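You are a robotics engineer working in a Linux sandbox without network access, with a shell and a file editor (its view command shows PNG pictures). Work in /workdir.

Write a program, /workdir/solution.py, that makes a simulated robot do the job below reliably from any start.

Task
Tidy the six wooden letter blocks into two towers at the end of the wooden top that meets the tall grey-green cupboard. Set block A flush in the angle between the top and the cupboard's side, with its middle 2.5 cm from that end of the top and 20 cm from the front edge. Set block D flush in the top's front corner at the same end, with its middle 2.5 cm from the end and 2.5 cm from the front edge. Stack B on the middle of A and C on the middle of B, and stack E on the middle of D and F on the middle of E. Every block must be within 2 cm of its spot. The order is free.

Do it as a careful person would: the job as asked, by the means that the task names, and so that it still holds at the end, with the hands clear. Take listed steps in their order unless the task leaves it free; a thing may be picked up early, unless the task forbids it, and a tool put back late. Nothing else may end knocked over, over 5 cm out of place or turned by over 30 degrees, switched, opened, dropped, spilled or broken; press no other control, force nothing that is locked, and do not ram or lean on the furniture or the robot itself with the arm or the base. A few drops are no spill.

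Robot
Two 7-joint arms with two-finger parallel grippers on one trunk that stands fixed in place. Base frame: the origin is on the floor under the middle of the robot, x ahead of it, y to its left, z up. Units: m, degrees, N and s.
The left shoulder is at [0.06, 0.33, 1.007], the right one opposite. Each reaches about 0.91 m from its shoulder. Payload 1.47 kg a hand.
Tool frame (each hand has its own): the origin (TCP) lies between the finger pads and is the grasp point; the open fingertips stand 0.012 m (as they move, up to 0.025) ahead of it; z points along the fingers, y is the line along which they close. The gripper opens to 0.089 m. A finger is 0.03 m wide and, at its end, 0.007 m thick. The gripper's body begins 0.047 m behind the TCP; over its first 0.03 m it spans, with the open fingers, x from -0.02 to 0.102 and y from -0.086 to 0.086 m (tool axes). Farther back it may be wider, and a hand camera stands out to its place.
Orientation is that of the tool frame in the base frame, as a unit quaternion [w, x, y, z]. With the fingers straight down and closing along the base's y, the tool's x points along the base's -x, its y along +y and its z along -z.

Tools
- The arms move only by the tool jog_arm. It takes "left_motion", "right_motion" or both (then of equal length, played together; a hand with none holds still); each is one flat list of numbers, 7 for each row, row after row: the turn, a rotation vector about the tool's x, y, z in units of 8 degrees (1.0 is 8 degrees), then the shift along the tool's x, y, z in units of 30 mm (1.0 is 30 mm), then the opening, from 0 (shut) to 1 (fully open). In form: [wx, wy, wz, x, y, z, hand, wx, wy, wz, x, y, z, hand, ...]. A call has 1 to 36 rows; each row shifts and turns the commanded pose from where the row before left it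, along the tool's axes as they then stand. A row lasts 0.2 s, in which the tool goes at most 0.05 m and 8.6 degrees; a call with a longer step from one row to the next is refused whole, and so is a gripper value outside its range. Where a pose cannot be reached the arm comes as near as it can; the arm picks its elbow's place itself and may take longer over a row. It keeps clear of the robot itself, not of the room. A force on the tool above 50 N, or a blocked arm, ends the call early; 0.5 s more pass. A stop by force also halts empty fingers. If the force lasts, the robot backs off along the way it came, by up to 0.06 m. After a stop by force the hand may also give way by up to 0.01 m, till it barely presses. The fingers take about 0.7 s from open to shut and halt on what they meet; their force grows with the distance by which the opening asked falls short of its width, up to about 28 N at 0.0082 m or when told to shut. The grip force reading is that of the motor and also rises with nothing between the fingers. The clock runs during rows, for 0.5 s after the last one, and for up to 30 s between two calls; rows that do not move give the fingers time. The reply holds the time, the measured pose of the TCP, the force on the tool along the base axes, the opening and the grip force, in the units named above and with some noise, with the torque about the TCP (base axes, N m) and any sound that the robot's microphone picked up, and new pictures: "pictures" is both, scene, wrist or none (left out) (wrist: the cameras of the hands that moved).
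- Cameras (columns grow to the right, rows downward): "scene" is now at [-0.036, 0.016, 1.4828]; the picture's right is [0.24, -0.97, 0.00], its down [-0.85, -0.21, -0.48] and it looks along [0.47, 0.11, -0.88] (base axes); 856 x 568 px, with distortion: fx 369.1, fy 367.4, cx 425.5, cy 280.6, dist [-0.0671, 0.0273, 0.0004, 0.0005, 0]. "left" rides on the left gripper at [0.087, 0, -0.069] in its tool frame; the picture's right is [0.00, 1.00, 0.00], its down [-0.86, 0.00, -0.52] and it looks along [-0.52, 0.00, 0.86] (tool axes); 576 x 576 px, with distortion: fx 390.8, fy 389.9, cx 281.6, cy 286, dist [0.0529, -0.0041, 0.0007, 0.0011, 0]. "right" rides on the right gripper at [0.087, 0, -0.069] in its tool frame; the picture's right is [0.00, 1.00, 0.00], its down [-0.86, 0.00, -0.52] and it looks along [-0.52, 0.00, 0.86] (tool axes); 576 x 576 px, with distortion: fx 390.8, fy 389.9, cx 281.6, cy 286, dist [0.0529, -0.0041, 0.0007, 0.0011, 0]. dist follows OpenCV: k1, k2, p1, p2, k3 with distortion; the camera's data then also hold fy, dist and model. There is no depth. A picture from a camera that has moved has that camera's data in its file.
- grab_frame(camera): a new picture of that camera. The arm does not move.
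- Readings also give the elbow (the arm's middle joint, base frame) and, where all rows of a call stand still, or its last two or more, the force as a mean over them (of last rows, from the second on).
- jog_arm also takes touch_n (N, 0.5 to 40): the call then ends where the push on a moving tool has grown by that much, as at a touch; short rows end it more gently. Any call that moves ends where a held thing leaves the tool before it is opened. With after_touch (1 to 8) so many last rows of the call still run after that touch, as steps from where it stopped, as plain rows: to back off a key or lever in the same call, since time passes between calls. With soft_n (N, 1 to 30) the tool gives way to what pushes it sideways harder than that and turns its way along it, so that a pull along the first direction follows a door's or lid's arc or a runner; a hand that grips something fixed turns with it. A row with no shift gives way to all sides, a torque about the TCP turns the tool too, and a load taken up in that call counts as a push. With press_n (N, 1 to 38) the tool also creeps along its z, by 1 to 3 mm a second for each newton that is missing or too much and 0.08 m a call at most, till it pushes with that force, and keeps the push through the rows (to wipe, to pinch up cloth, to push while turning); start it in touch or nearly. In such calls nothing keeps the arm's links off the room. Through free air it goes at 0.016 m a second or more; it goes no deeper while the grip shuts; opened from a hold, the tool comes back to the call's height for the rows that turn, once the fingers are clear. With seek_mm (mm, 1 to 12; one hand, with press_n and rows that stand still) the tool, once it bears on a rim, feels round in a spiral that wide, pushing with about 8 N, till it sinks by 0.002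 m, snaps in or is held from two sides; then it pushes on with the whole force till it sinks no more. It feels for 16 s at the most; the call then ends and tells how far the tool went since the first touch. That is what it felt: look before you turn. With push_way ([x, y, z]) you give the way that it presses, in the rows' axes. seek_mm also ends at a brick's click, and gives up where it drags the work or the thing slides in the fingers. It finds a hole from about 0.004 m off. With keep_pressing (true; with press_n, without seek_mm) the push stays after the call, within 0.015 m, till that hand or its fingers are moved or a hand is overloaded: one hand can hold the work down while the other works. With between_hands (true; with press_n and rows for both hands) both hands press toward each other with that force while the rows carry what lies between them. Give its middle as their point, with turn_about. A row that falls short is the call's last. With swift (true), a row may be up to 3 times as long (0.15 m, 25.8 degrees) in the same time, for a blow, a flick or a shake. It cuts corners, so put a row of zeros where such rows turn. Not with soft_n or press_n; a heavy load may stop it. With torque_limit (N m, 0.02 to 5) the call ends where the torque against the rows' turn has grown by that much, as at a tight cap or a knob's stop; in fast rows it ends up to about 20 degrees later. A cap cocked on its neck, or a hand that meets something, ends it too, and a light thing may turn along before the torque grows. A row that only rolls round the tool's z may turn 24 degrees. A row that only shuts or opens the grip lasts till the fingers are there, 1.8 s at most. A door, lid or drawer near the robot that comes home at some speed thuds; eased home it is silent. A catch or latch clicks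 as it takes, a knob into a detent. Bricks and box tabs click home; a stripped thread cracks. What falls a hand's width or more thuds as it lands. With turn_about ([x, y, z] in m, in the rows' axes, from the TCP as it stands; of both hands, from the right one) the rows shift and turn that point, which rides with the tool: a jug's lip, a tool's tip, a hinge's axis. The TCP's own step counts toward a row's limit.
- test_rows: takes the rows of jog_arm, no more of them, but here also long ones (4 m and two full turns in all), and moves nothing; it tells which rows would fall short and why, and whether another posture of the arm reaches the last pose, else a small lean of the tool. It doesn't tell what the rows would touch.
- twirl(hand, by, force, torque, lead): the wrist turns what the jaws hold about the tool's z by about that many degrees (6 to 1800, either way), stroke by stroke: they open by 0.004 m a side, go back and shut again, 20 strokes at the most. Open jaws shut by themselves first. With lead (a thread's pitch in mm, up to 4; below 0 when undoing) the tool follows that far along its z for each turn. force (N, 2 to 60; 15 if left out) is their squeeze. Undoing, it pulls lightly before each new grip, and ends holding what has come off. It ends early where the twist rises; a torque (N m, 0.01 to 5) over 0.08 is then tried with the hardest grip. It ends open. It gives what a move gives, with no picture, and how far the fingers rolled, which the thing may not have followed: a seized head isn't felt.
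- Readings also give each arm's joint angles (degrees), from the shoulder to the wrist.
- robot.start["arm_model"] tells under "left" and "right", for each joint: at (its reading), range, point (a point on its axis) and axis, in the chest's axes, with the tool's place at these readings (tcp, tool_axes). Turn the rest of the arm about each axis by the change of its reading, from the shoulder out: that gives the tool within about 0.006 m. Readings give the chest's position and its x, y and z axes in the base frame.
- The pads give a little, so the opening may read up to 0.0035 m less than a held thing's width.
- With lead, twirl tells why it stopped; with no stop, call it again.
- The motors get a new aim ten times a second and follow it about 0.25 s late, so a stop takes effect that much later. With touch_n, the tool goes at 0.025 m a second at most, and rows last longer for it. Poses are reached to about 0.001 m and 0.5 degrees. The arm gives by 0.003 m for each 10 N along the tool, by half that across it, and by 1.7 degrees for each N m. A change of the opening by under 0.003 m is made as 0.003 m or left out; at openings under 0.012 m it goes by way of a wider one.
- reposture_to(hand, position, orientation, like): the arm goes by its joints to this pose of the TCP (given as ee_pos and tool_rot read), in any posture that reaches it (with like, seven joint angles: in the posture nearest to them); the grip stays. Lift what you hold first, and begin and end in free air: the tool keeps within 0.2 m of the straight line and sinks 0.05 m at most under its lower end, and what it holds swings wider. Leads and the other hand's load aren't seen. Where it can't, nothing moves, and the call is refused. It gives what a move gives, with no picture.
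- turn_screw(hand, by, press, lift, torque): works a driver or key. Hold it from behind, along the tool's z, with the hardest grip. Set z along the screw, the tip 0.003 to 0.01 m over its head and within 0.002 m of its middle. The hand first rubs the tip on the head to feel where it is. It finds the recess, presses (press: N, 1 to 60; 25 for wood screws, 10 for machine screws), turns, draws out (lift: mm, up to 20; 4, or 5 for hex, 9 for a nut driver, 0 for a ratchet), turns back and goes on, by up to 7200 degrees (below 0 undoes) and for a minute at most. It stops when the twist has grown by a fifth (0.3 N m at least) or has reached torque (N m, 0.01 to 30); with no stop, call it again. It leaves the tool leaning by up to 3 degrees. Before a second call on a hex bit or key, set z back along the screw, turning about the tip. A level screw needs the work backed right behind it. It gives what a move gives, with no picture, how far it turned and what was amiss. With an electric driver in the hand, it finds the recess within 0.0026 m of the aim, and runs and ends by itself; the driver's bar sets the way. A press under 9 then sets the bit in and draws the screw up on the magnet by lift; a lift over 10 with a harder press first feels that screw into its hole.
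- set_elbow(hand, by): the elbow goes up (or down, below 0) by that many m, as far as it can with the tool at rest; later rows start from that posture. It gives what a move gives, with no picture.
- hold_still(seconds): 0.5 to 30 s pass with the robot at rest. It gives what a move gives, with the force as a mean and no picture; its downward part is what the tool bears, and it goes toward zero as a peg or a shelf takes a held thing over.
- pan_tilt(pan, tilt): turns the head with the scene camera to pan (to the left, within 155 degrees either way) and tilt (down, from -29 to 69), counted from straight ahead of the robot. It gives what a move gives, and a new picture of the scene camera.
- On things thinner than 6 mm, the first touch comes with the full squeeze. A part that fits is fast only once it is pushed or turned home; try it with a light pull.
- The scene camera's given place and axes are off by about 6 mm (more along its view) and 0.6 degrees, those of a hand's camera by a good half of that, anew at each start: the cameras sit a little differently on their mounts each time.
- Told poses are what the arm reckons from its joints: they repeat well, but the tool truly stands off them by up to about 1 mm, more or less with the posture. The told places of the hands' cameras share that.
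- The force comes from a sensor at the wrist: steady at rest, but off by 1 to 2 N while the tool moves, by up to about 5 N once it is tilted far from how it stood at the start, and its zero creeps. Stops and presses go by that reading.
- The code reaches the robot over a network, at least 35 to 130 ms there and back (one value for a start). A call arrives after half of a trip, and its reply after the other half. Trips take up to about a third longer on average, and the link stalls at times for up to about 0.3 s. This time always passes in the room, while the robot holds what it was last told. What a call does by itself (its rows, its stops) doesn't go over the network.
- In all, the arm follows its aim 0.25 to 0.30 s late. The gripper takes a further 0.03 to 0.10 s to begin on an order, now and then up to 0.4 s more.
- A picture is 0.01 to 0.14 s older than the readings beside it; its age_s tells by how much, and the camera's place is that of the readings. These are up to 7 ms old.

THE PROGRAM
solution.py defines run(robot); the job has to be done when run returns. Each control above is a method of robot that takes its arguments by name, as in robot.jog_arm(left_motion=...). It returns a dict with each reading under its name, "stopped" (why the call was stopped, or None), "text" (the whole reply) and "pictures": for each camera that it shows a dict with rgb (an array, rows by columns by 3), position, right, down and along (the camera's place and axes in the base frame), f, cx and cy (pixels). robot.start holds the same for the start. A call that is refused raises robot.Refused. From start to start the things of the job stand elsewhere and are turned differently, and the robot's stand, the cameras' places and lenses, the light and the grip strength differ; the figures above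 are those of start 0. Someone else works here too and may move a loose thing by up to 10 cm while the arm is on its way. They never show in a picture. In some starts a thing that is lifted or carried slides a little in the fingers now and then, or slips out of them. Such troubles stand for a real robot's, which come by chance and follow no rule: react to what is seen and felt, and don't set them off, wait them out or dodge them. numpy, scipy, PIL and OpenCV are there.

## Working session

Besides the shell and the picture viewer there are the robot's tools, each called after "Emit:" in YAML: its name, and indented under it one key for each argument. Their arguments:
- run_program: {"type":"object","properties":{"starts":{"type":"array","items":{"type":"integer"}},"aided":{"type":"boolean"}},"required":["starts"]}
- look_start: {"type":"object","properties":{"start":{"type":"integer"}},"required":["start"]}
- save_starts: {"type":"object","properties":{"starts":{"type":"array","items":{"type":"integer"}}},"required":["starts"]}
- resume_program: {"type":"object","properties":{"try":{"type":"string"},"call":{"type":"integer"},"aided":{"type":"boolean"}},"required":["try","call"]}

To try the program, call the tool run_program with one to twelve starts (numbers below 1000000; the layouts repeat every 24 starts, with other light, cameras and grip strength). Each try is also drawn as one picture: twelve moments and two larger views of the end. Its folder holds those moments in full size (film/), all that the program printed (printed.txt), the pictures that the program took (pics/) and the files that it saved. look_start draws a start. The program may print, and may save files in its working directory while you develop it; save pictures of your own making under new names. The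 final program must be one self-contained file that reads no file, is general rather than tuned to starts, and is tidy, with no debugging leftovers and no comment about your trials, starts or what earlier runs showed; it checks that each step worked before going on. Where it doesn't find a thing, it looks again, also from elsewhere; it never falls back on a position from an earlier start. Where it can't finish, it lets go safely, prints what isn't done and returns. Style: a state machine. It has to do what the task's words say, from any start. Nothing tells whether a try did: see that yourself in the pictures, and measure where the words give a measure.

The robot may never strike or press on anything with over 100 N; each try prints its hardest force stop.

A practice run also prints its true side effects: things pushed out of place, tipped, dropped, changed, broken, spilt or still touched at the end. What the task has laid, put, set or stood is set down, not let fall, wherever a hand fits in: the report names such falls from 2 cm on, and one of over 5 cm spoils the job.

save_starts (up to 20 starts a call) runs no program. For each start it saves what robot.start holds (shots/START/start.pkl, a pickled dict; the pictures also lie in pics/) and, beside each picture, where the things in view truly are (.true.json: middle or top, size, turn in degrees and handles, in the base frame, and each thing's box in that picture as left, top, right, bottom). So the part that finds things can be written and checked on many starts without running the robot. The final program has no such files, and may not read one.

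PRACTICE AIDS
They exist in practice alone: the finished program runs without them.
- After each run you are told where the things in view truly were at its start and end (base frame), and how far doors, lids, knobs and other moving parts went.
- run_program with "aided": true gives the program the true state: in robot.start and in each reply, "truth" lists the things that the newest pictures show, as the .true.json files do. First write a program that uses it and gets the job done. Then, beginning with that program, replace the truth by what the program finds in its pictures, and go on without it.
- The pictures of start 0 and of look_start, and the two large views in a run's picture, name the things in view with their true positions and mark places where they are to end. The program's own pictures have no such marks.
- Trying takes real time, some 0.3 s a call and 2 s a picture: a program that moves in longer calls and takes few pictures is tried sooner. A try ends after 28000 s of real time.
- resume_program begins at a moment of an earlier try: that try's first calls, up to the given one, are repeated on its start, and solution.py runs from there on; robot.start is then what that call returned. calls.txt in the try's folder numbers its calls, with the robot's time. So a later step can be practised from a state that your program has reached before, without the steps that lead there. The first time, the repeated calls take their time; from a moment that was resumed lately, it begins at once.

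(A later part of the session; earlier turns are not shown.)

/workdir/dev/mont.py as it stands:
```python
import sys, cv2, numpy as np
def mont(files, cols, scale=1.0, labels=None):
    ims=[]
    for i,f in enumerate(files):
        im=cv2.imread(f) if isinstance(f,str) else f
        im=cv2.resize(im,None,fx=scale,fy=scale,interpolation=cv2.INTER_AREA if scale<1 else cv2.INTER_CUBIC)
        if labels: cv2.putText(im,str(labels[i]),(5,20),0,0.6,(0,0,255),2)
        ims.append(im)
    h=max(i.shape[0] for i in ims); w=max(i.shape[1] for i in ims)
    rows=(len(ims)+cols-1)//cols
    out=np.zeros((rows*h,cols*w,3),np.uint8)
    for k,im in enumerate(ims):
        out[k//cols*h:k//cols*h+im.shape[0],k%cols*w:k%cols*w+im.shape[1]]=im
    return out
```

View /workdir/dev/m1.png

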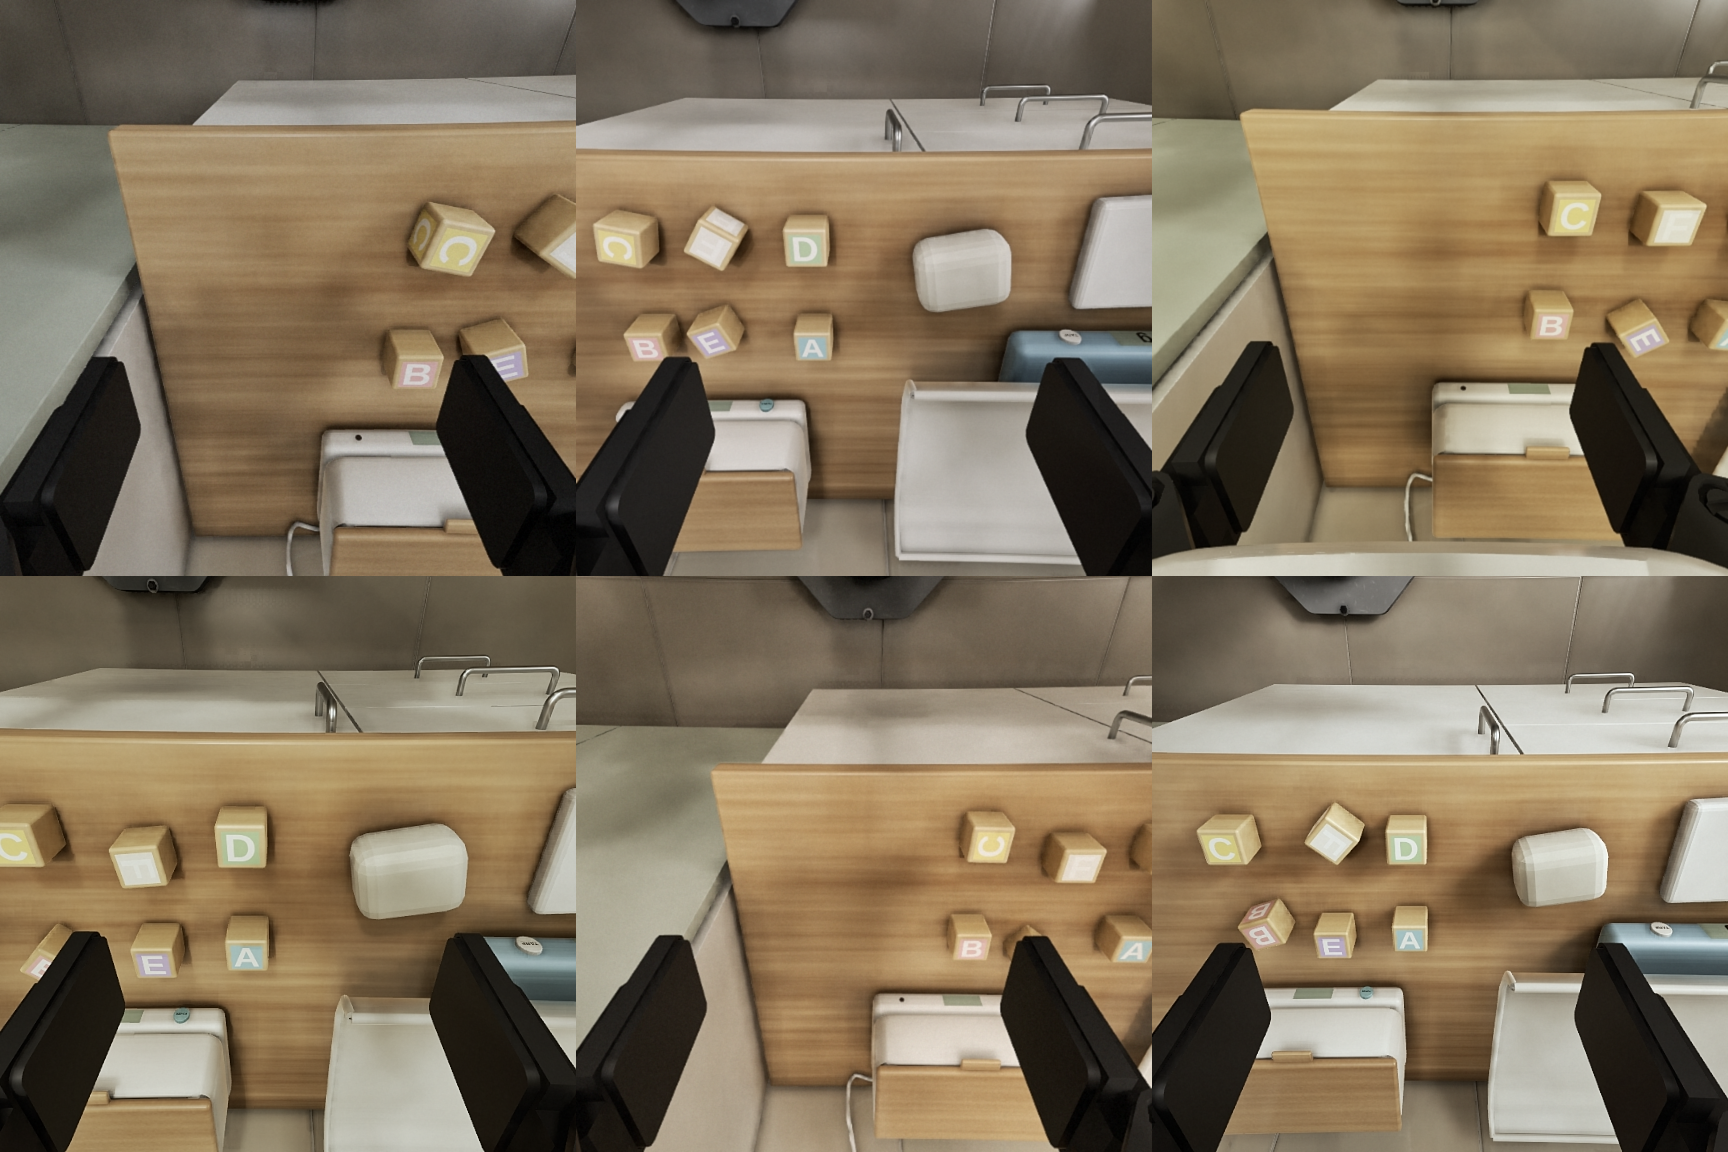

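```bash
cd /workdir; cat > dev/kin.py <<'E'
import numpy as np, pickle
from scipy.spatial.transform import Rotation as Rot
def rot(axis,ang):
    x,y,z=axis; c,s=np.cos(ang),np.sin(ang); C=1-c
    return np.array([[c+x*x*C,x*y*C-z*s,x*z*C+y*s],[y*x*C+z*s,c+y*y*C,y*z*C-x*s],[z*x*C-y*s,z*y*C+x*s,c+z*z*C]])
def quatR(q): return Rot.from_quat([q[1],q[2],q[3],q[0]]).as_matrix()
class Kin:
    def __init__(s,start,hand):
        m=start['arm_model'][hand]
        C=np.array(start['chest axes']).T; c=np.array(start['chest position'])
        s.q0=np.radians(m['at']); s.lim=np.radians(m['range'])
        s.pt=np.array(m['point'])@C.T+c; s.ax=np.array(m['axis'])@C.T; s.ax/=np.linalg.norm(s.ax,axis=1)[:,None]
        s.tcp=C@m['tcp']+c; s.R0=C@np.array(m['tool_axes']).T
    def fk(s,q):
        R=np.eye(3); t=np.zeros(3); P=[];A=[]
        for i in range(7):
            P.append(R@s.pt[i]+t); A.append(R@s.ax[i])
            Ri=rot(s.ax[i],q[i]-s.q0[i]); t=t+R@(s.pt[i]-Ri@s.pt[i]); R=R@Ri
        return R@s.tcp+t,R@s.R0,np.array(P),np.array(A)
E
python3 -c "
import sys; sys.path.insert(0,'dev')
from kin import *
np.set_printoptions(precision=4,suppress=True,linewidth=200)
for i in range(24):
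    s=pickle.load(open(f'shots/{i}/start.pkl','rb'))
    o=[]
    for h in ('left','right'):
        R=quatR(s[h+'_tool_rot']); p=np.array(s[h+'_ee_pos']); c=s['pictures'][h]
        o+=[R.T@(c['position']-p),R.T@c['along'],c['f'],c['rgb'].shape[:2]]
    c=s['pictures']['scene']
    print(i,*o,c['f'],c['rgb'].shape[:2],c['position'])
s=pickle.load(open('shots/0/start.pkl','rb'))
for h in ('left','right'):
  k=Kin(s,h); p,R,P,A=k.fk(np.zeros(7)); print(p,R,P,A,sep='\n')
for i in range(0,24,3):
    s=pickle.load(open(f'shots/{i}/start.pkl','rb')); print(s['left_joint angles'],s['right_joint angles'])
"
```

```text
0 [ 0.0863 -0.0002 -0.0693] [-0.5169 -0.      0.856 ] 390.8 (576, 576) [ 0.0869 -0.0003 -0.0683] [-0.5172 -0.0008  0.8559] 390.8 (576, 576) 369.1 (568, 856) [-0.036   0.016   1.4828]
1 [ 0.0864 -0.0002 -0.0694] [-0.516   0.0004  0.8566] 390.8 (576, 576) [ 0.0869 -0.0006 -0.0681] [-0.5163  0.0014  0.8565] 390.8 (576, 576) 447.4 (568, 856) [-0.0157  0.0084  1.507 ]
2 [ 0.0866  0.0002 -0.0693] [-0.5175 -0.0012  0.8557] 390.8 (576, 576) [ 0.0867 -0.0005 -0.0684] [-0.5173 -0.0007  0.8558] 390.8 (576, 576) 370.6 (568, 856) [-0.0159 -0.0178  1.5093]
3 [ 0.0865 -0.0001 -0.0695] [-0.5166  0.0004  0.8563] 390.8 (576, 576) [ 0.0869 -0.0002 -0.0684] [-0.5167  0.0003  0.8562] 390.8 (576, 576) 432.4 (568, 856) [-0.0137  0.0179  1.5136]
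4 [ 0.0871  0.0003 -0.069 ] [-0.5174  0.0006  0.8557] 390.8 (576, 576) [ 0.0863  0.0006 -0.0682] [-0.5172 -0.0007  0.8559] 390.8 (576, 576) 423.5 (568, 856) [-0.0243  0.0025  1.4935]
5 [ 0.0863  0.     -0.0694] [-0.5173  0.0012  0.8558] 390.8 (576, 576) [ 0.0868 -0.0004 -0.0685] [-0.518   0.0016  0.8554] 390.8 (576, 576) 439.2 (568, 856) [-0.024   0.0006  1.4939]
6 [ 0.087   0.0003 -0.0695] [-0.5152 -0.0003  0.8571] 390.8 (576, 576) [ 0.0862  0.0005 -0.0679] [-0.5162 -0.0001  0.8565] 390.8 (576, 576) 438.9 (568, 856) [-0.0261 -0.0161  1.4934]
7 [ 0.0865 -0.0004 -0.0694] [-0.5168 -0.0008  0.8561] 390.8 (576, 576) [ 0.087   0.0005 -0.0682] [-0.5176 -0.0001  0.8557] 390.8 (576, 576) 445.1 (568, 856) [-0.0315 -0.0139  1.4868]
8 [ 0.087   0.0001 -0.0694] [-0.5178  0.0003  0.8555] 390.8 (576, 576) [ 0.0862  0.0003 -0.0682] [-0.5167 -0.0009  0.8562] 390.8 (576, 576) 450.4 (568, 856) [-0.0172  0.0166  1.5065]
9 [ 0.0872  0.     -0.0695] [-0.5182 -0.0007  0.8553] 390.8 (576, 576) [ 0.0867  0.0007 -0.068 ] [-0.5176  0.0012  0.8556] 390.8 (576, 576) 443.7 (568, 856) [-0.0313  0.0249  1.4902]
10 [ 0.0864  0.0001 -0.0694] [-0.5169 -0.0014  0.8561] 390.8 (576, 576) [ 0.0868 -0.0004 -0.0685] [-0.5177 -0.001   0.8556] 390.8 (576, 576) 340.0 (568, 856) [-0.0331 -0.0257  1.4886]
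11 [ 0.0861  0.     -0.0696] [-0.5176 -0.0001  0.8557] 390.8 (576, 576) [ 0.0869 -0.0006 -0.0683] [-0.5178  0.0001  0.8555] 390.8 (576, 576) 437.0 (568, 856) [-0.0312  0.0214  1.4892]
12 [ 0.087   0.0002 -0.0692] [-0.5172  0.0014  0.8559] 390.8 (576, 576) [ 0.0865  0.0006 -0.0686] [-0.5171  0.0003  0.856 ] 390.8 (576, 576) 400.9 (568, 856) [-0.0127 -0.0011  1.5122]
13 [ 0.0873  0.0004 -0.0693] [-0.5154 -0.      0.8569] 390.8 (576, 576) [ 0.0861  0.0002 -0.0684] [-0.5149  0.0003  0.8572] 390.8 (576, 576) 355.9 (568, 856) [-0.0286  0.0267  1.4941]
14 [ 0.0872 -0.0002 -0.069 ] [-0.5181 -0.0002  0.8553] 390.8 (576, 576) [ 0.0868  0.0004 -0.0679] [-0.5177  0.0003  0.8555] 390.8 (576, 576) 434.5 (568, 856) [-0.0303  0.0233  1.4907]
15 [ 0.0864 -0.0003 -0.0696] [-0.5166  0.0002  0.8562] 390.8 (576, 576) [ 0.0862 -0.0001 -0.0683] [-0.5166 -0.0001  0.8562] 390.8 (576, 576) 450.2 (568, 856) [-0.0154  0.0072  1.5074]
16 [ 0.0868  0.0002 -0.0693] [-0.5174  0.0005  0.8558] 390.8 (576, 576) [ 0.086   0.0004 -0.0684] [-0.5169  0.0001  0.856 ] 390.8 (576, 576) 403.8 (568, 856) [-0.0294 -0.0028  1.4877]
17 [ 0.0864 -0.0003 -0.0694] [-0.5174 -0.0009  0.8557] 390.8 (576, 576) [ 0.0871 -0.0004 -0.068 ] [-0.5184  0.0007  0.8552] 390.8 (576, 576) 385.8 (568, 856) [-0.0208  0.0188  1.5014]
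18 [ 0.0871 -0.0003 -0.0692] [-0.5166 -0.0004  0.8563] 390.8 (576, 576) [ 0.0872  0.0004 -0.0681] [-0.5165 -0.0002  0.8563] 390.8 (576, 576) 405.7 (568, 856) [-0.0204  0.0158  1.5011]
19 [ 0.0868 -0.0004 -0.0693] [-0.518  -0.0013  0.8554] 390.8 (576, 576) [ 0.0869  0.0004 -0.0682] [-0.5174 -0.0009  0.8557] 390.8 (576, 576) 451.4 (568, 856) [-0.0142  0.0021  1.5091]
20 [ 0.0866 -0.0003 -0.0696] [-0.5166 -0.0001  0.8562] 390.8 (576, 576) [ 0.0871  0.0002 -0.0682] [-0.5173 -0.0014  0.8558] 390.8 (576, 576) 431.6 (568, 856) [-0.0208  0.0158  1.5005]
21 [ 0.0869 -0.0002 -0.0695] [-0.5167 -0.0021  0.8562] 390.8 (576, 576) [ 0.0862  0.0004 -0.067 ] [-0.5175 -0.001   0.8557] 390.8 (576, 576) 372.6 (568, 856) [-0.0344  0.0316  1.4898]
22 [ 0.0872  0.0003 -0.0694] [-0.5166 -0.0008  0.8562] 390.8 (576, 576) [ 0.0862  0.0006 -0.0681] [-0.5173 -0.0008  0.8558] 390.8 (576, 576) 381.1 (568, 856) [-0.0181  0.0165  1.5051]
23 [ 0.0864  0.0001 -0.0693] [-0.5178  0.0003  0.8555] 390.8 (576, 576) [ 0.0867 -0.0002 -0.0685] [-0.5169 -0.0006  0.856 ] 390.8 (576, 576) 384.7 (568, 856) [-0.0114  0.0218  1.5214]
[-0.041   0.3299  1.8893]
[[-1.      0.0006  0.0003]
 [-0.0006 -1.     -0.    ]
 [ 0.0003 -0.      1.    ]]
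[[ 0.06    0.33    1.007 ]
 [ 0.06    0.33    1.007 ]
 [ 0.06    0.33    1.3   ]
 [ 0.1125  0.3301  1.3   ]
 [ 0.035   0.33    1.6425]
 [ 0.035   0.33    1.6425]
 [-0.0411  0.3299  1.7395]]
[[ 0.      0.     -1.    ]
 [-0.0003  1.      0.    ]
 [-0.0001  0.0001 -1.    ]
 [-0.0004  1.      0.    ]
 [-0.0002  0.     -1.    ]
 [-0.0005  1.      0.    ]
 [-0.0003  0.     -1.    ]]
[-0.0407 -0.3299  1.8893]
[[-1.      0.0003  0.0001]
 [-0.0003 -1.      0.0001]
 [ 0.0001  0.0001  1.    ]]
[[ 0.0602 -0.33    1.007 ]
 [ 0.0602 -0.33    1.007 ]
 [ 0.0603 -0.33    1.3   ]
 [ 0.1128 -0.3299  1.3   ]
 [ 0.0353 -0.3299  1.6425]
 [ 0.0353 -0.3299  1.6425]
 [-0.0407 -0.33    1.7395]]
[[ 0.      0.      1.    ]
 [-0.0003  1.      0.    ]
 [ 0.0001 -0.      1.    ]
 [-0.0002  1.     -0.0001]
 [ 0.0001  0.0001  1.    ]
 [-0.0002  1.     -0.0001]
 [ 0.0001  0.0001  1.    ]]
[58.2, -40.8, -29.8, 113.3, -19.4, 102.8, -149.5] [36.5, -9.4, 3.5, 109.5, 0.6, 79.9, -140.2]
[63.0, -28.8, -24.7, 121.5, -11.7, 85.2, -137.8] [58.2, -19.6, -19.2, 102.8, -6.4, 95.7, -140.7]
[54.5, -26.5, -17.9, 106.8, -8.0, 98.4, -143.0] [45.1, -15.4, -7.2, 113.3, -1.9, 81.9, -141.6]
[-48.4, -12.6, -9.5, 98.5, -2.0, 94.0, 122.1] [36.4, -10.9, 2.1, 103.9, 0.4, 86.9, -141.5]
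[-55.4, -50.0, 34.4, 124.6, 26.0, 98.9, 152.7] [40.3, -13.7, 7.3, 100.1, 1.7, 93.4, -132.5]
[67.1, -38.7, -26.0, 116.8, -16.1, 98.6, -136.2] [46.0, -13.8, -8.4, 98.2, -2.0, 95.4, -142.3]
[63.3, -39.3, -23.7, 116.1, -15.0, 100.4, -138.2] [59.6, -24.8, -21.6, 120.9, -9.1, 82.4, -139.1]
[-34.3, -12.5, 14.5, 110.7, 3.2, 81.4, 159.6] [41.2, 0.8, 5.1, 92.5, -0.1, 86.6, -133.7]
```

```bash
cd /workdir; cat > dev/exp_lib.py <<'E'
import numpy as np, pickle
from scipy.spatial.transform import Rotation as Rot
np.set_printoptions(precision=4,suppress=True,linewidth=200)
def quatR(q): return Rot.from_quat([q[1],q[2],q[3],q[0]]).as_matrix()
def Rz(d): return Rot.from_euler('z',d,degrees=True).as_matrix()
def Ry(d): return Rot.from_euler('y',d,degrees=True).as_matrix()
def tool(head,lean):
    "head: azimuth of tool x; lean: hand leans toward tool x"
    return Rz(head)@Ry(lean)@np.diag([1.,-1,-1])
class X:
    def __init__(s,robot):
        s.r=robot; s.last=robot.start; s.log=[('start',robot.start)]; s.open={'left':1.,'right':1.}
    def pose(s,h): return np.array(s.last[h+'_ee_pos']),quatR(s.last[h+'_tool_rot'])
    def rows(s,h,p,R,o,step=0.03,turn=7):
        p0,R0=s.pose(h); rv=Rot.from_matrix(R0.T@R).as_rotvec()
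        n=int(max(1,np.ceil(np.linalg.norm(p-p0)/step),np.ceil(np.degrees(np.linalg.norm(rv))/turn)))
        out=[];Rc=R0
        for i in range(n):
            out+=list(np.degrees(rv)/n/8)+list(Rc.T@(p-p0)/n/0.03)+[o]
            Rc=Rc@Rot.from_rotvec(rv/n).as_matrix()
        return [float(v) for v in out]
    def move(s,h,p,R,o=None,tag='',step=0.03,**kw):
        if o is not None: s.open[h]=o
        p=np.array(p,float)
        s.last=s.r.jog_arm(**{h+'_motion':s.rows(h,p,R,s.open[h],step)},**kw)
        s.log.append((tag,s.last)); p1,R1=s.pose(h)
        print(tag,h,'t',s.last['clock'],'err',(p1-p)*1000,np.degrees(Rot.from_matrix(R.T@R1).magnitude()).round(2),'q',s.last[h+'_joint angles'],'F',s.last[h+'_wrist_force'],'w',s.last[h+'_grip_width'],s.last[h+'_grip_force'],s.last['stopped'])
        return s.last
    def save(s):
        pickle.dump(s.log,open('log.pkl','wb'))
E
cat > dev/e1.py <<'E'
def run(robot):
    x=X(robot)
    th=robot.start['truth']
    print(type(th), th if not isinstance(th,dict) else th.keys())
    try:
        r=robot.pan_tilt(pan=0,tilt=48); x.last=r; print(r['text']); print(r.keys())
        x.move('left',[0.33,0.55,1.12],tool(180,0),tag='park')
        x.move('right',[0.45,0.05,1.05],tool(180,0),tag='v1',pictures='both')
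        print(x.last['text'])
        x.move('right',[0.48,0.08,1.0],tool(180,20),tag='v2',pictures='both')
        x.move('right',[0.46,0.03,1.02],tool(135,0),tag='v3',pictures='both')
        x.move('right',[0.45,0.0,1.02],tool(90,0),tag='v4',pictures='both')
        x.move('right',[0.45,-0.05,1.02],tool(90,22),o=0.45,tag='v5',pictures='both')
        x.move('right',[0.55,-0.08,1.0],tool(90,22),o=0.0,tag='v6',pictures='both',touch_n=10)
        x.move('right',[0.55,-0.08,0.90],tool(90,22),o=0.45,tag='v7',pictures='both',touch_n=10)
        x.move('right',[0.55,-0.14,0.89],tool(90,22),o=0.7,tag='v8',pictures='both',touch_n=5)
        x.move('right',[0.55,-0.18,0.89],tool(90,22),o=0.7,tag='wall',pictures='both',touch_n=3)
        print(x.last['text'])
        x.move('right',[0.55,-0.08,0.90],tool(90,22),o=0.45,tag='back')
        x.move('right',[0.42,-0.08,0.92],tool(90,0),o=0.45,tag='b2')
        for o in (0.45,0.0,0.7,1.0):
            x.move('right',[0.42,-0.08,0.89],tool(90,0),o=o,tag='b3')
            x.move('right',[0.42,-0.08,0.85],tool(90,0),tag='table',touch_n=3)
            print(x.last['right_ee_pos'])
        x.move('right',[0.42,-0.08,0.95],tool(90,0),tag='b3')
        print(robot.test_rows(right_motion=x.rows('right',np.array([0.8,0.2,0.95]),tool(180,0),1.0,1.0,180)))
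    finally:
        x.save()
E
cat dev/exp_lib.py dev/e1.py > solution.py
```

```text
(no output)
```

Emit:
run_program:
  starts: [0]
  aided: true

```text
start 0: the program ran to its end; ended at 41 s after 23 calls; force stops 0; side effects: none; picture: runs/003_start0/film.png
truly, at the start (base frame, m): letter block middle [0.55, 0.247, 0.87], turned 90.0 degrees; letter block middle [0.55, 0.067, 0.87], turned 90.0 degrees; letter block middle [0.429, 0.074, 0.87], turned -12.0 degrees; letter block middle [0.43, 0.247, 0.87], turned 90.0 degrees; letter block middle [0.542, 0.138, 0.87], turned 111.0 degrees; letter block middle [0.428, 0.159, 0.87], turned -123.0 degrees; used nappy middle [0.46, 0.4, 0.877]; linen cupboard door middle [0.488, -0.434, 1.07], turned to 0.0 degrees (shut 0.0, open 100.0); wipes warmer lid middle [0.739, 0.11, 0.959], turned to -0.0 degrees (shut 0.0, open 105.0); baby scale tare button middle [0.544, 0.53, 0.877], slid to -0.0 (shut 0.0, open 0.002); wipes warmer power button middle [0.661, 0.18, 0.87], slid to -0.0 (shut 0.0, open 0.002); fresh nappy middle [0.45, 0.58, 0.861]; wipes warmer middle [0.737, 0.11, 0.901], turned -90.0 degrees
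truly, at the end (base frame, m): letter block middle [0.55, 0.247, 0.87], turned 90.0 degrees; letter block middle [0.55, 0.067, 0.87], turned 90.0 degrees; letter block middle [0.429, 0.074, 0.87], turned -12.0 degrees; letter block middle [0.43, 0.247, 0.87], turned 90.0 degrees; letter block middle [0.542, 0.138, 0.87], turned 111.0 degrees; letter block middle [0.428, 0.159, 0.87], turned -123.0 degrees; fresh nappy middle [0.45, 0.58, 0.861]; used nappy middle [0.46, 0.4, 0.877]; baby scale tare button middle [0.544, 0.53, 0.877], slid to -0.0 (shut 0.0, open 0.002); bath thermometer power button middle [0.44, 0.745, 0.875], slid to -0.0 (shut 0.0, open 0.002); bath thermometer middle [0.44, 0.786, 0.862], turned 90.0 degrees; folded bath towel middle [0.677, -0.333, 0.908], turned -91.0 degrees; wipes warmer power button middle [0.661, 0.18, 0.87], slid to -0.0 (shut 0.0, open 0.002); wipes warmer lid middle [0.739, 0.11, 0.959], turned to -0.0 degrees (shut 0.0, open 105.0); wipes warmer middle [0.737, 0.11, 0.901], turned -90.0 degrees; linen cupboard door middle [0.488, -0.434, 1.07], turned to 0.0 degrees (shut 0.0, open 100.0)
truly, parts that move: linen cupboard door turns from 0 (shut) to 100 (open) degrees: 0 at the start, 0 to 0 on the way, 0 at the end; wipes warmer lid turns from 0 (shut) to 105 (open) degrees: -0 at the start, -0 to -0 on the way, -0 at the end; baby scale tare button slides from 0 (shut) to 2 (open) mm: -0 at the start, -0 to -0 on the way, -0 at the end; wipes warmer power button slides from 0 (shut) to 2 (open) mm: -0 at the start, -0 to -0 on the way, -0 at the end; bath thermometer power button slides from 0 (shut) to 2 (open) mm: -0 at the start, -0 to -0 on the way, -0 at the end
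': [0.85, 0.89]}, {'name': 'letter block', 'centre': [0.55, 0.067, 0.87], 'size': [0.04, 0.04, 0.04], 'yaw': 90.0, 'tilt': 0, 'foot_top_z': [0.85, 0.89]}, {'name': 'letter block', 'centre': [0.429, 0.074, 0.87], 'size': [0.04, 0.04, 0.04], 'yaw': -12.0, 'tilt': 0, 'foot_top_z': [0.85, 0.89]}, {'name': 'letter block', 'centre': [0.43, 0.247, 0.87], 'size': [0.04, 0.04, 0.04], 'yaw': 90.0, 'tilt': 0, 'foot_top_z': [0.85, 0.89]}, {'name': 'letter block', 'centre': [0.542, 0.138, 0.87], 'size': [0.04, 0.04, 0.04], 'yaw': 111.0, 'tilt': 0, 'foot_top_z': [0.85, 0.89]}, {'name': 'letter block', 'centre': [0.428, 0.159, 0.87], 'size': [0.04, 0.04, 0.04], 'yaw': -123.0, 'tilt': 0, 'foot_top_z': [0.85, 0.89]}, {'name': 'fresh nappy', 'centre': [0.45, 0.58, 0.861], 'corners': [[0.389, 0.63, 0.862], [0.395, 0.525, 0.862], [0.51, 0.531, 0.86], [0.505, 0.636, 0.86]], 'top_z': 0.872}, {'name': 'used nappy', 'centre': [0.46, 0.4, 0.877], 'corners': [[0.423, 0.433, 0.884], [0.437, 0.357, 0.87], [0.496, 0.367, 0.884], [0.483, 0.444, 0.883]], 'top_z': 0.904}, {'name': 'baby scale tare button', 'centre': [0.544, 0.53, 0.877], 'handles': [[0.541, 0.53, 0.877]], 'moves': 'slides', 'axis': [1.0, 0.0, 0.0], 'now': -0.0, 'shut_open': [0.0, 0.002]}, {'name': 'bath thermometer power button', 'centre': [0.44, 0.745, 0.875], 'handles': [[0.44, 0.745, 0.878]], 'moves': 'slides', 'axis': [0.0, 0.0, -1.0], 'now': -0.0, 'shut_open': [0.0, 0.002]}, {'name': 'bath thermometer', 'centre': [0.44, 0.786, 0.862], 'size': [0.119, 0.068, 0.024], 'yaw': 90.0, 'tilt': 0, 'foot_top_z': [0.85, 0.874]}, {'name': 'wipes warmer power button', 'centre': [0.661, 0.18, 0.87], 'handles': [[0.658, 0.18, 0.87]], 'moves': 'slides', 'axis': [1.0, 0.0, 0.0], 'now': -0.0, 'shut_open': [0.0, 0.002]}, {'name': 'wipes warmer lid',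 'centre': [0.739, 0.11, 0.959], 'handles': [[0.658, 0.11, 0.957]], 'moves': 'turns', 'axis': [0.0, 1.0, 0.0], 'pivot': [0.812, 0.11, 0.955], 'now': -0.0, 'shut_open': [0.0, 105.0]}, {'name': 'wipes warmer', 'centre': [0.737, 0.11, 0.901], 'size': [0.236, 0.151, 0.103], 'yaw': -90.0, 'tilt': 0, 'foot_top_z': [0.85, 0.953]}, {'name': 'linen cupboard door', 'centre': [0.488, -0.434, 1.07], 'handles': [[0.443, -0.64, 1.05]], 'moves': 'turns', 'axis': [0.0, 0.0, -1.0], 'pivot': [0.481, -0.192, 0.0], 'now': 0.0, 'shut_open': [0.0, 100.0]}, {'name': 'baby scale', 'centre': [0.704, 0.62, 0.901], 'size': [0.546, 0.319, 0.103], 'yaw': -90.0, 'tilt': 0, 'foot_top_z': [0.85, 0.953]}], 'pictures': {}}
```

```bash
cd /workdir; ls runs/003_start0 runs/003_start0/pics; cut -c1-330 runs/003_start0/printed.txt
```

```text
runs/003_start0:
calls.txt
film
film.png
log.pkl
pics
printed.txt
solution.py

runs/003_start0/pics:
000_left.json
000_left.png
000_right.json
000_right.png
000_scene.json
000_scene.png
001_scene.json
001_scene.png
003_right.json
003_right.png
003_scene.json
003_scene.png
004_right.json
004_right.png
004_scene.json
004_scene.png
005_right.json
005_right.png
005_scene.json
005_scene.png
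006_right.json
006_right.png
006_scene.json
006_scene.png
007_right.json
007_right.png
007_scene.json
007_scene.png
008_right.json
008_right.png
008_scene.json
008_scene.png
009_right.json
009_right.png
009_scene.json
009_scene.png
010_right.json
010_right.png
010_scene.json
010_scene.png
011_right.json
011_right.png
011_scene.json
011_scene.png
<class 'list'> [{'name': 'letter block', 'centre': [0.55, 0.247, 0.87], 'size': [0.04, 0.04, 0.04], 'yaw': 90.0, 'tilt': 0, 'foot_top_z': [0.85, 0.89]}, {'name': 'letter block', 'centre': [0.55, 0.067, 0.87], 'size': [0.04, 0.04, 0.04], 'yaw': 90.0, 'tilt': 0, 'foot_top_z': [0.85, 0.89]}, {'name': 'letter block', 'centre': [0.42
clock: 1.2
left_ee_pos: [0.3524, 0.3002, 1.1591]
left_tool_rot: [0.0, -0.001, 1.0, 0.0]
left_wrist_force: [0.0, -0.1, 0.0]
left_wrist_torque: [0.01, 0.0, 0.0]
left_grip_width: 0.0888
left_grip_force: 0.0
left_joint angles: [58.2, -40.8, -29.8, 113.3, -19.4, 102.8, -149.5]
left_elbow: [-0.0, 0.477, 1.2589]
right_ee_pos: [0.388, -0.0508, 1.0738]
right_tool_rot: [0.0, 0.0, 1.0, 0.0]
right_wrist_force: [0.1, 0.0, 0.0]
right_wrist_torque: [-0.01, 0.01, 0.0]
right_grip_width: 0.0888
right_grip_force: 0.1
right_joint angles: [36.5, -9.4, 3.5, 109.5, 0.6, 79.9, -140.1]
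right_elbow: [0.0611, -0.325, 1.305]
chest position: [0.0001, 0.0, 1.007]
chest axes: [[1.0, 0.0, 0.0], [0.0, 1.0, 0.0], [0.0, 0.0, 1.0]]
head pan, tilt: [0.1, 48.0]
dict_keys(['stopped', 'text', 'clock', 'left_ee_pos', 'left_tool_rot', 'left_wrist_force', 'left_wrist_torque', 'left_grip_width', 'left_grip_force', 'left_joint angles', 'left_elbow', 'right_ee_pos', 'right_tool_rot', 'right_wrist_force', 'right_wrist_torque', 'right_grip_width', 'right_grip_force', 'right_joint angles', 'right
park left t 3.6 err [-0.6  0.8  0.1] 0.28 q [61.8, -66.4, -45.1, 109.6, -47.4, 118.3, -167.5] F [0.4, -0.2, 0.0] w 0.0888 0.1 None
v1 right t 5.2 err [0.2 0.2 0. ] 0.11 q [38.7, 13.4, 6.5, 86.7, -1.5, 80.1, -134.7] F [0.6, 0.5, 0.0] w 0.0888 0.1 None
clock: 5.2
left_ee_pos: [0.3293, 0.5507, 1.1201]
left_tool_rot: [0.0, -0.001, 1.0, 0.0]
left_wrist_force: [0.0, 0.0, -0.1]
left_wrist_torque: [0.0, 0.0, 0.0]
left_grip_width: 0.0888
left_grip_force: 0.1
left_joint angles: [61.7, -66.3, -45.1, 109.7, -47.5, 118.3, -167.4]
left_elbow: [-0.0281, 0.571, 1.1591]
right_ee_pos: [0.4502, 0.0502, 1.05]
right_tool_rot: [0.0, 0.0, 1.0, -0.001]
right_wrist_force: [0.6, 0.5, 0.0]
right_wrist_torque: [-0.06, 0.08, -0.01]
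right_grip_width: 0.0888
right_grip_force: 0.1
right_joint angles: [38.7, 13.4, 6.5, 86.7, -1.5, 80.1, -134.7]
right_elbow: [0.1489, -0.2511, 1.28]
right joints allow a turn about the tool's z of: [310.0, -40.0]
chest position: [0.0001, 0.0, 1.007]
chest axes: [[1.0, 0.0, 0.0], [0.0, 1.0, 0.0], [0.0, 0.0, 1.0]]
head pan, tilt: [0.1, 48.0]
v2 right t 6.5 err [ 0.5 -0.2  0.1] 0.32 q [43.7, 11.8, 5.9, 101.5, -19.7, 55.0, -120.9] F [0.3, 0.3, 0.2] w 0.0888 0.0 None
v3 right t 8.5 err [-1.5 -0.2  0. ] 0.37 q [39.5, 11.4, 3.0, 94.2, -1.0, 74.2, -92.3] F [0.6, 0.1, -0.2] w 0.0888 0.2 None
v4 right t 10.5 err [0.8 0.1 0.1] 0.3 q [40.1, 6.6, 0.2, 100.2, -0.1, 73.4, -49.5] F [0.4, 0.3, 0.1] w 0.0888 0.0 None
v5 right t 11.9 err [ 0.3 -0.1  0.4] 0.16 q [43.2, 12.6, 0.5, 92.2, -15.9, 90.8, -44.4] F [0.1, 0.2, -0.1] w 0.0403 0.2 None
v6 right t 16.8 err [-0.5 -0.5 -0.7] 0.16 q [39.0, 25.2, -5.4, 78.5, -15.9, 89.0, -54.3] F [0.2, 0.6, 0.1] w 0.0 20.3 None
v7 right t 21.4 err [-0.5  0.3 -0.7] 0.36 q [38.1, 28.6, -4.7, 89.6, -16.4, 75.3, -49.8] F [0.2, 0.2, 0.0] w 0.04 0.1 None
v8 right t 24.4 err [-0.3  0.5  0.5] 0.16 q [34.3, 22.9, -6.1, 100.0, -18.1, 69.0, -53.4] F [0.1, 0.6, 0.0] w 0.0622 0.0 None
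wall right t 25.9 err [-4.7 39.8 -0.5] 1.74 q [34.0, 21.9, -5.6, 101.7, -18.5, 67.9, -54.3] F [0.2, 0.6, 0.0] w 0.0622 0.1 stopped in row 2 (right hand): the force on the tool changed by as much as was asked; the commanded pose now lies on the row's line, as far along as the tool got
clock: 25.9
left_ee_pos: [0.3292, 0.5504, 1.1204]
left_tool_rot: [0.001, -0.001, 1.0, 0.0]
left_wrist_force: [0.4, -0.1, 0.2]
left_wrist_torque: [0.0, 0.06, -0.02]
left_grip_width: 0.0888
left_grip_force: 0.0
left_joint angles: [61.7, -66.3, -45.1, 109.6, -47.4, 118.2, -167.5]
left_elbow: [-0.027, 0.571, 1.1591]
right_ee_pos: [0.5453, -0.1402, 0.8895]
right_tool_rot: [0.134, 0.684, 0.705, -0.132]
right_wrist_force: [0.2, 0.6, 0.0]
right_wrist_torque: [-0.08, 0.04, -0.01]
right_grip_width: 0.0622
right_grip_force: 0.1
right_joint angles: [34.0, 21.9, -5.6, 101.7, -18.5, 67.9, -54.3]
right_elbow: [0.193, -0.2459, 1.259]
right joints allow a turn about the tool's z of: [280.0, -130.0]
the right forearm leant on something, up to 47 N
chest position: [-0.0003, 0.0, 1.007]
chest axes: [[1.0, -0.0004, 0.0004], [0.0004, 1.0, -0.0001], [-0.0004, 0.0001, 1.0]]
head pan, tilt: [0.1, 48.0]
hardest press of base, trunk or arm so far: 39 N
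stopped in row 2 (right hand): the force on the tool changed by as much as was asked; the commanded pose now lies on the row's line, as far along as the tool got
back right t 27.4 err [ 2.  -1.1 -0.2] 0.27 q [37.2, 28.8, -3.8, 89.1, -17.0, 75.6, -50.1] F [0.1, 0.3, 0.0] w 0.04 0.1 None
b2 right t 29.1 err [-0.4  0.5 -0.1] 0.36 q [34.3, -2.9, 0.6, 128.5, -0.2, 54.2, -54.9] F [0.5, 0.2, 0.4] w 0.04 0.1 None
b3 right t 29.9 err [ 0.7  0.3 -0.1] 0.23 q [34.1, 0.1, 0.7, 130.3, 0.2, 49.8, -55.3] F [0.4, 0.1, 0.2] w 0.04 0.1 None
table right t 31.5 err [ 0.8  0.4 24.2] 0.23 q [33.9, 1.6, 0.8, 131.5, 0.1, 47.0, -55.2] F [-0.2, -0.4, 1.2] w 0.04 0.1 stopped in row 2 (right hand): the force on the tool changed by as much as was asked; the commanded pose now lies on the row's line, as far along as the tool got
[0.4208, -0.0796, 0.8742]
b3 right t 32.9 err [-0.4 -0.3 -0.6] 0.42 q [33.8, -0.3, 0.9, 130.9, 0.1, 49.3, -55.7] F [0.0, 0.2, 0.0] w 0.0 22.5 None
table right t 34.4 err [-0.1  0.  24.3] 0.23 q [33.7, 1.3, 1.1, 131.8, 0.0, 46.8, -55.1] F [0.2, 0.0, 0.5] w 0.0 23.0 stopped in row 2 (right hand): the force on the tool changed by as much as was asked; the commanded pose now lies on the row's line, as far along as the tool got
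[0.4199, -0.08, 0.8743]
b3 right t 35.2 err [-0.7 -0.1 -0.5] 0.2 q [33.7, -0.3, 1.2, 130.9, 0.0, 49.3, -55.1] F [0.4, 0.2, -0.5] w 0.0622 0.1 None
table right t 37.0 err [ 0.6 -0.4 20.6] 0.16 q [33.4, 1.7, 1.2, 132.0, 0.0, 46.2, -55.2] F [0.6, 0.1, 1.1] w 0.0622 0.1 stopped in row 2 (right hand): the force on the tool changed by as much as was asked; the commanded pose now lies on the row's line, as far along as the tool got
[0.4206, -0.0804, 0.8706]
b3 right t 37.7 err [-1.1 -0.2 -0.3] 0.44 q [33.4, -0.4, 1.4, 131.0, 0.0, 49.4, -55.6] F [0.4, 0.2, 0.2] w 0.0888 0.0 None
table right t 39.8 err [ 0.6  0.6 12. ] 0.14 q [33.2, 2.8, 1.6, 132.3, -0.1, 44.9, -55.1] F [0.1, 0.2, 0.4] w 0.0888 0.2 stopped in row 2 (right hand): the force on the tool changed by as much as was asked; the commanded pose now lies on the row's line, as far along as the tool got
[0.4206, -0.0794, 0.862]
b3 right t 41.0 err [-0.5 -0.6 -0.3] 0.4 q [32.8, -5.1, 2.0, 125.6, -0.1, 59.3, -55.0] F [0.4, 0.1, -0.2] w 0.0888 0.2 None
{'stopped': None, 'text': 'right hand would fall short: row 1 (row 1: the arm is stretched; short by 0.214 m and 41.0 degrees; no clear posture reaches the last pose from here)', 'right hand would fall short': 'row 1 (row 1: the arm is stretched; short by 0.214 m and 41.0 degrees; no clear posture reaches the last pose from here
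```

```bash
cd /workdir; python3 -c "
import sys; sys.path.insert(0,'dev')
from mont import *
d='runs/003_start0/pics/'
cv2.imwrite('dev/m1.png',mont([d+f for f in ('003_scene.png','006_scene.png','010_scene.png','010_right.png')],2,1.0))
"
```

```text
(no output)
```

View /workdir/dev/m1.png

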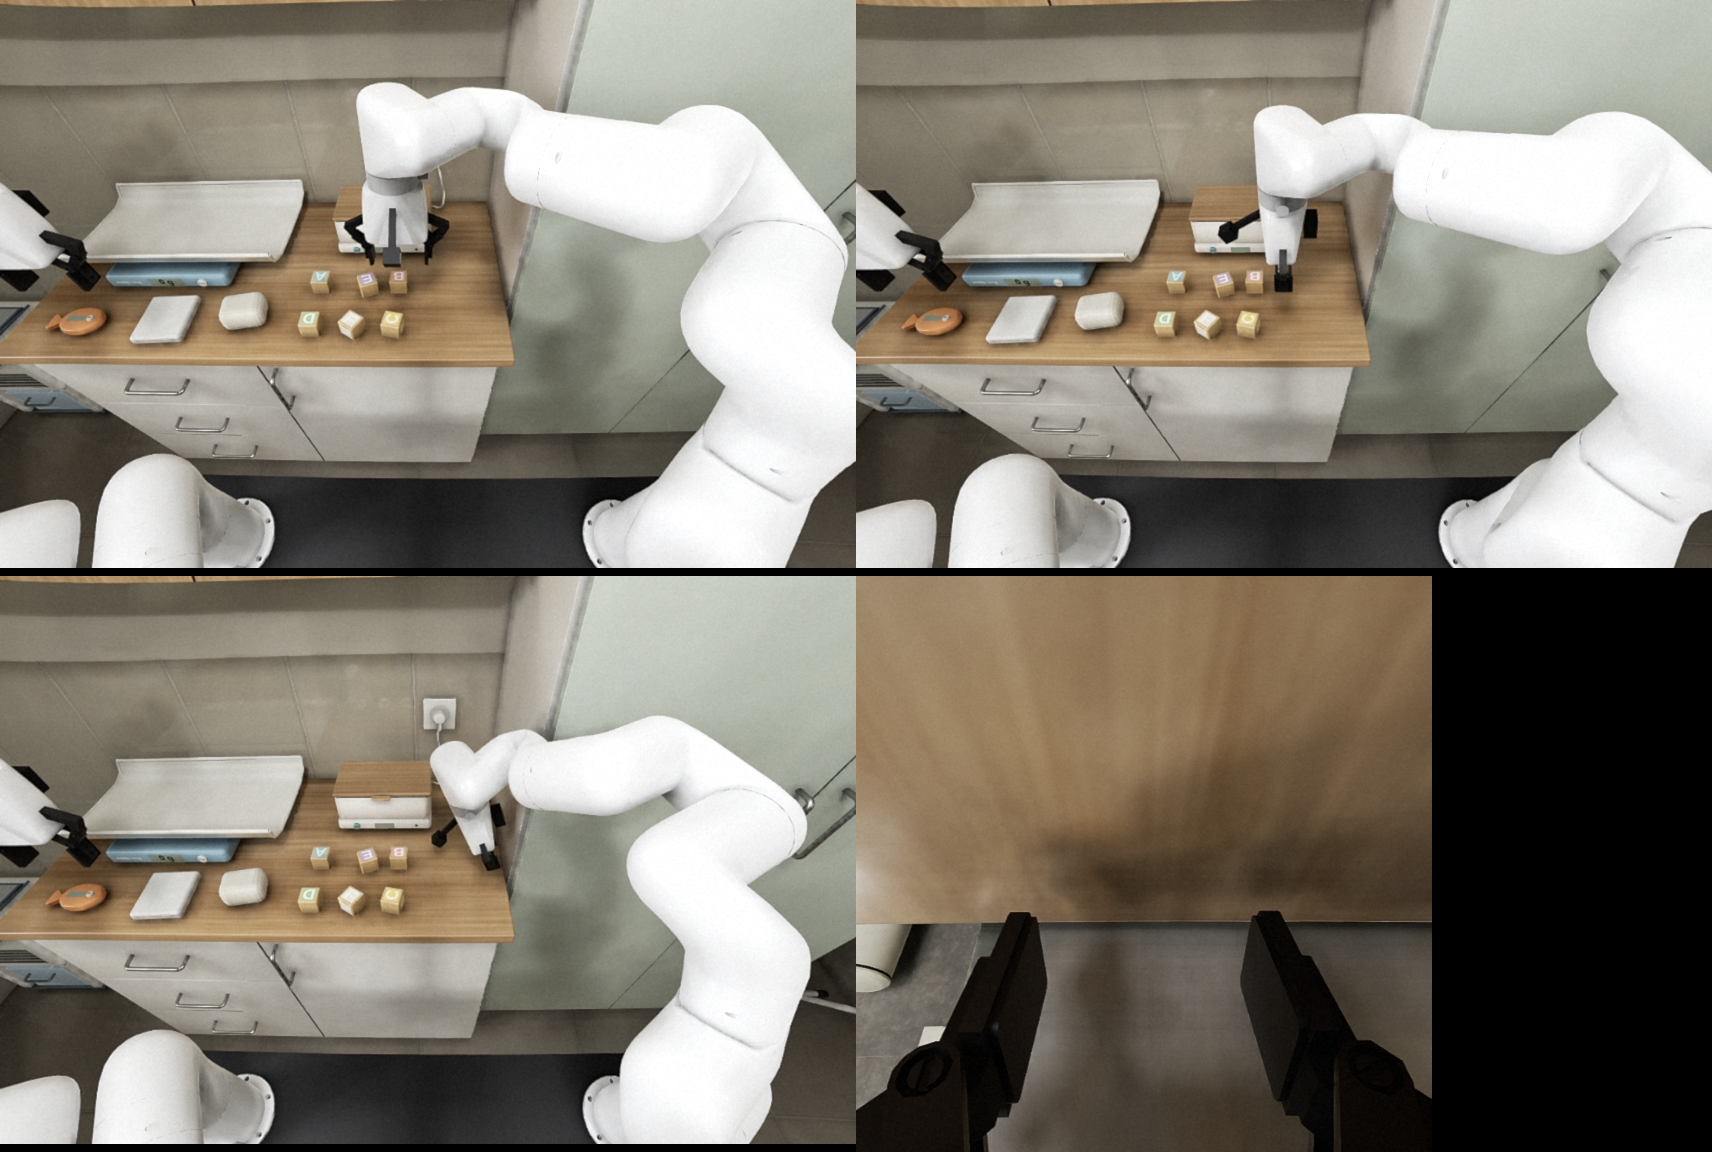

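View /workdir/runs/003_start0/film.png

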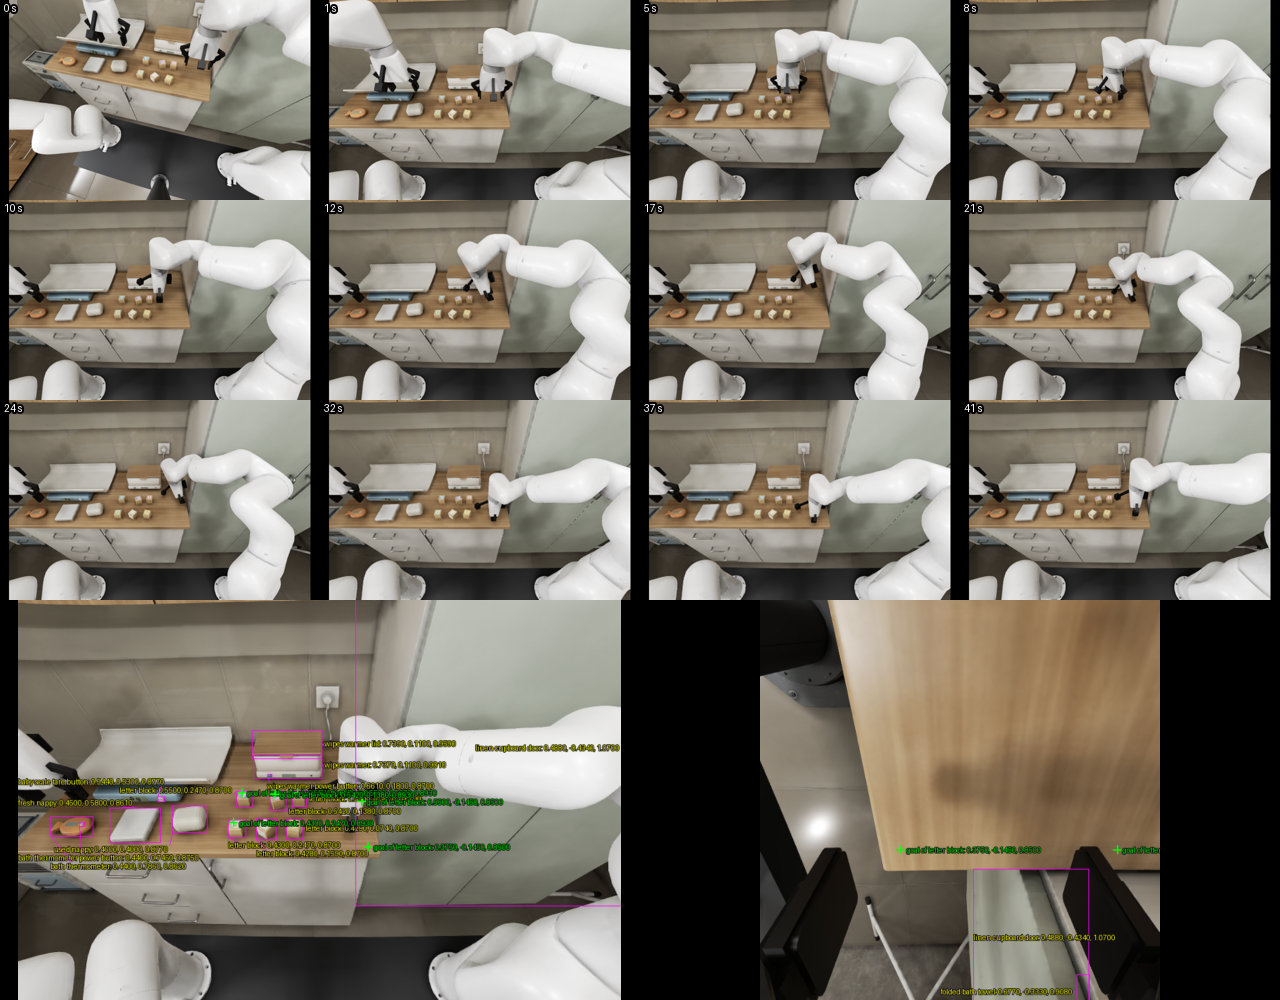

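```bash
cd /workdir; cat > dev/e2.py <<'E'
def run(robot):
    x=X(robot); k=Kin(robot.start,'right')
    try:
        x.last=robot.pan_tilt(pan=0,tilt=40)
        x.move('left',[0.25,0.65,1.12],tool(180,0),tag='park')
        rng=np.random.default_rng(1); n=0
        q=np.radians(x.last['right_joint angles'])
        for it in range(200000):
            qn=np.radians([rng.uniform(20,70),rng.uniform(-20,40),rng.uniform(-40,40),rng.uniform(60,130),rng.uniform(-130,130),rng.uniform(20,130),rng.uniform(-170,170)])
            ok=True
            for t in np.linspace(0,1,8)[::-1]:
                p,R,P,A=k.fk(q+(qn-q)*t)
                pts=np.array([p,P[4],P[6]])
                if pts[:,2].min()<1.0 or pts[:,0].max()>0.55 or pts[:,0].min()<0.28 or pts[:,1].min()<-0.25 or pts[:,1].max()>0.25 or pts[:,2].max()>1.35: ok=False;break
            if not ok: continue
            p,R,P,A=k.fk(qn); qq=Rot.from_matrix(R).as_quat()
            try: r=robot.reposture_to(hand='right',position=[float(v) for v in p],orientation=[float(qq[i]) for i in (3,0,1,2)],like=[float(v) for v in np.degrees(qn)])
            except robot.Refused as e: print('ref',e); continue
            x.last=r
            print(np.degrees(qn).round(0),r['right_joint angles'],r['clock'],r['stopped'])
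            q=np.radians(r['right_joint angles'])
            r=robot.grab_frame(camera='scene'); r['right_joint angles']=x.last['right_joint angles']; x.log.append(('g',r)); n+=1
            if n>=30: break
        print(r.keys())
    finally:
        x.save()
E
cat dev/exp_lib.py dev/kin.py dev/e2.py > solution.py
```

```text
(no output)
```

Emit:
run_program:
  starts: [3]
  aided: true

```text
start 3: the program crashed; ended at 5 s after 2 calls; force stops 0; side effects: none; picture: runs/004_start3/film.png
truly, at the start (base frame, m): letter block middle [0.75, 0.179, 0.87], turned 90.0 degrees; letter block middle [0.75, -0.001, 0.87], turned 90.0 degrees; letter block middle [0.638, 0.012, 0.87], turned 104.0 degrees; letter block middle [0.63, 0.179, 0.87], turned 90.0 degrees; letter block middle [0.76, 0.089, 0.87], turned 90.0 degrees; letter block middle [0.632, 0.075, 0.87], turned -165.0 degrees; used nappy middle [0.66, 0.3, 0.877]
truly, at the end (base frame, m): letter block middle [0.75, 0.179, 0.87], turned 90.0 degrees; letter block middle [0.75, -0.001, 0.87], turned 90.0 degrees; letter block middle [0.638, 0.012, 0.87], turned 104.0 degrees; letter block middle [0.63, 0.179, 0.87], turned 90.0 degrees; letter block middle [0.76, 0.089, 0.87], turned 90.0 degrees; letter block middle [0.632, 0.075, 0.87], turned -165.0 degrees
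park left t 5.4 err [ 0.1  0.2 -1.1] 0.26 q [65.8, -83.0, -36.2, 102.8, -63.1, 138.9, -175.2] F [0.0, 0.2, -0.2] w 0.0888 0.0 None
Traceback (most recent call last):
  File "solution.py", line 73, in run
    print(r.keys())
          ^
UnboundLocalError: cannot access local variable 'r' where it is not associated with a value
```

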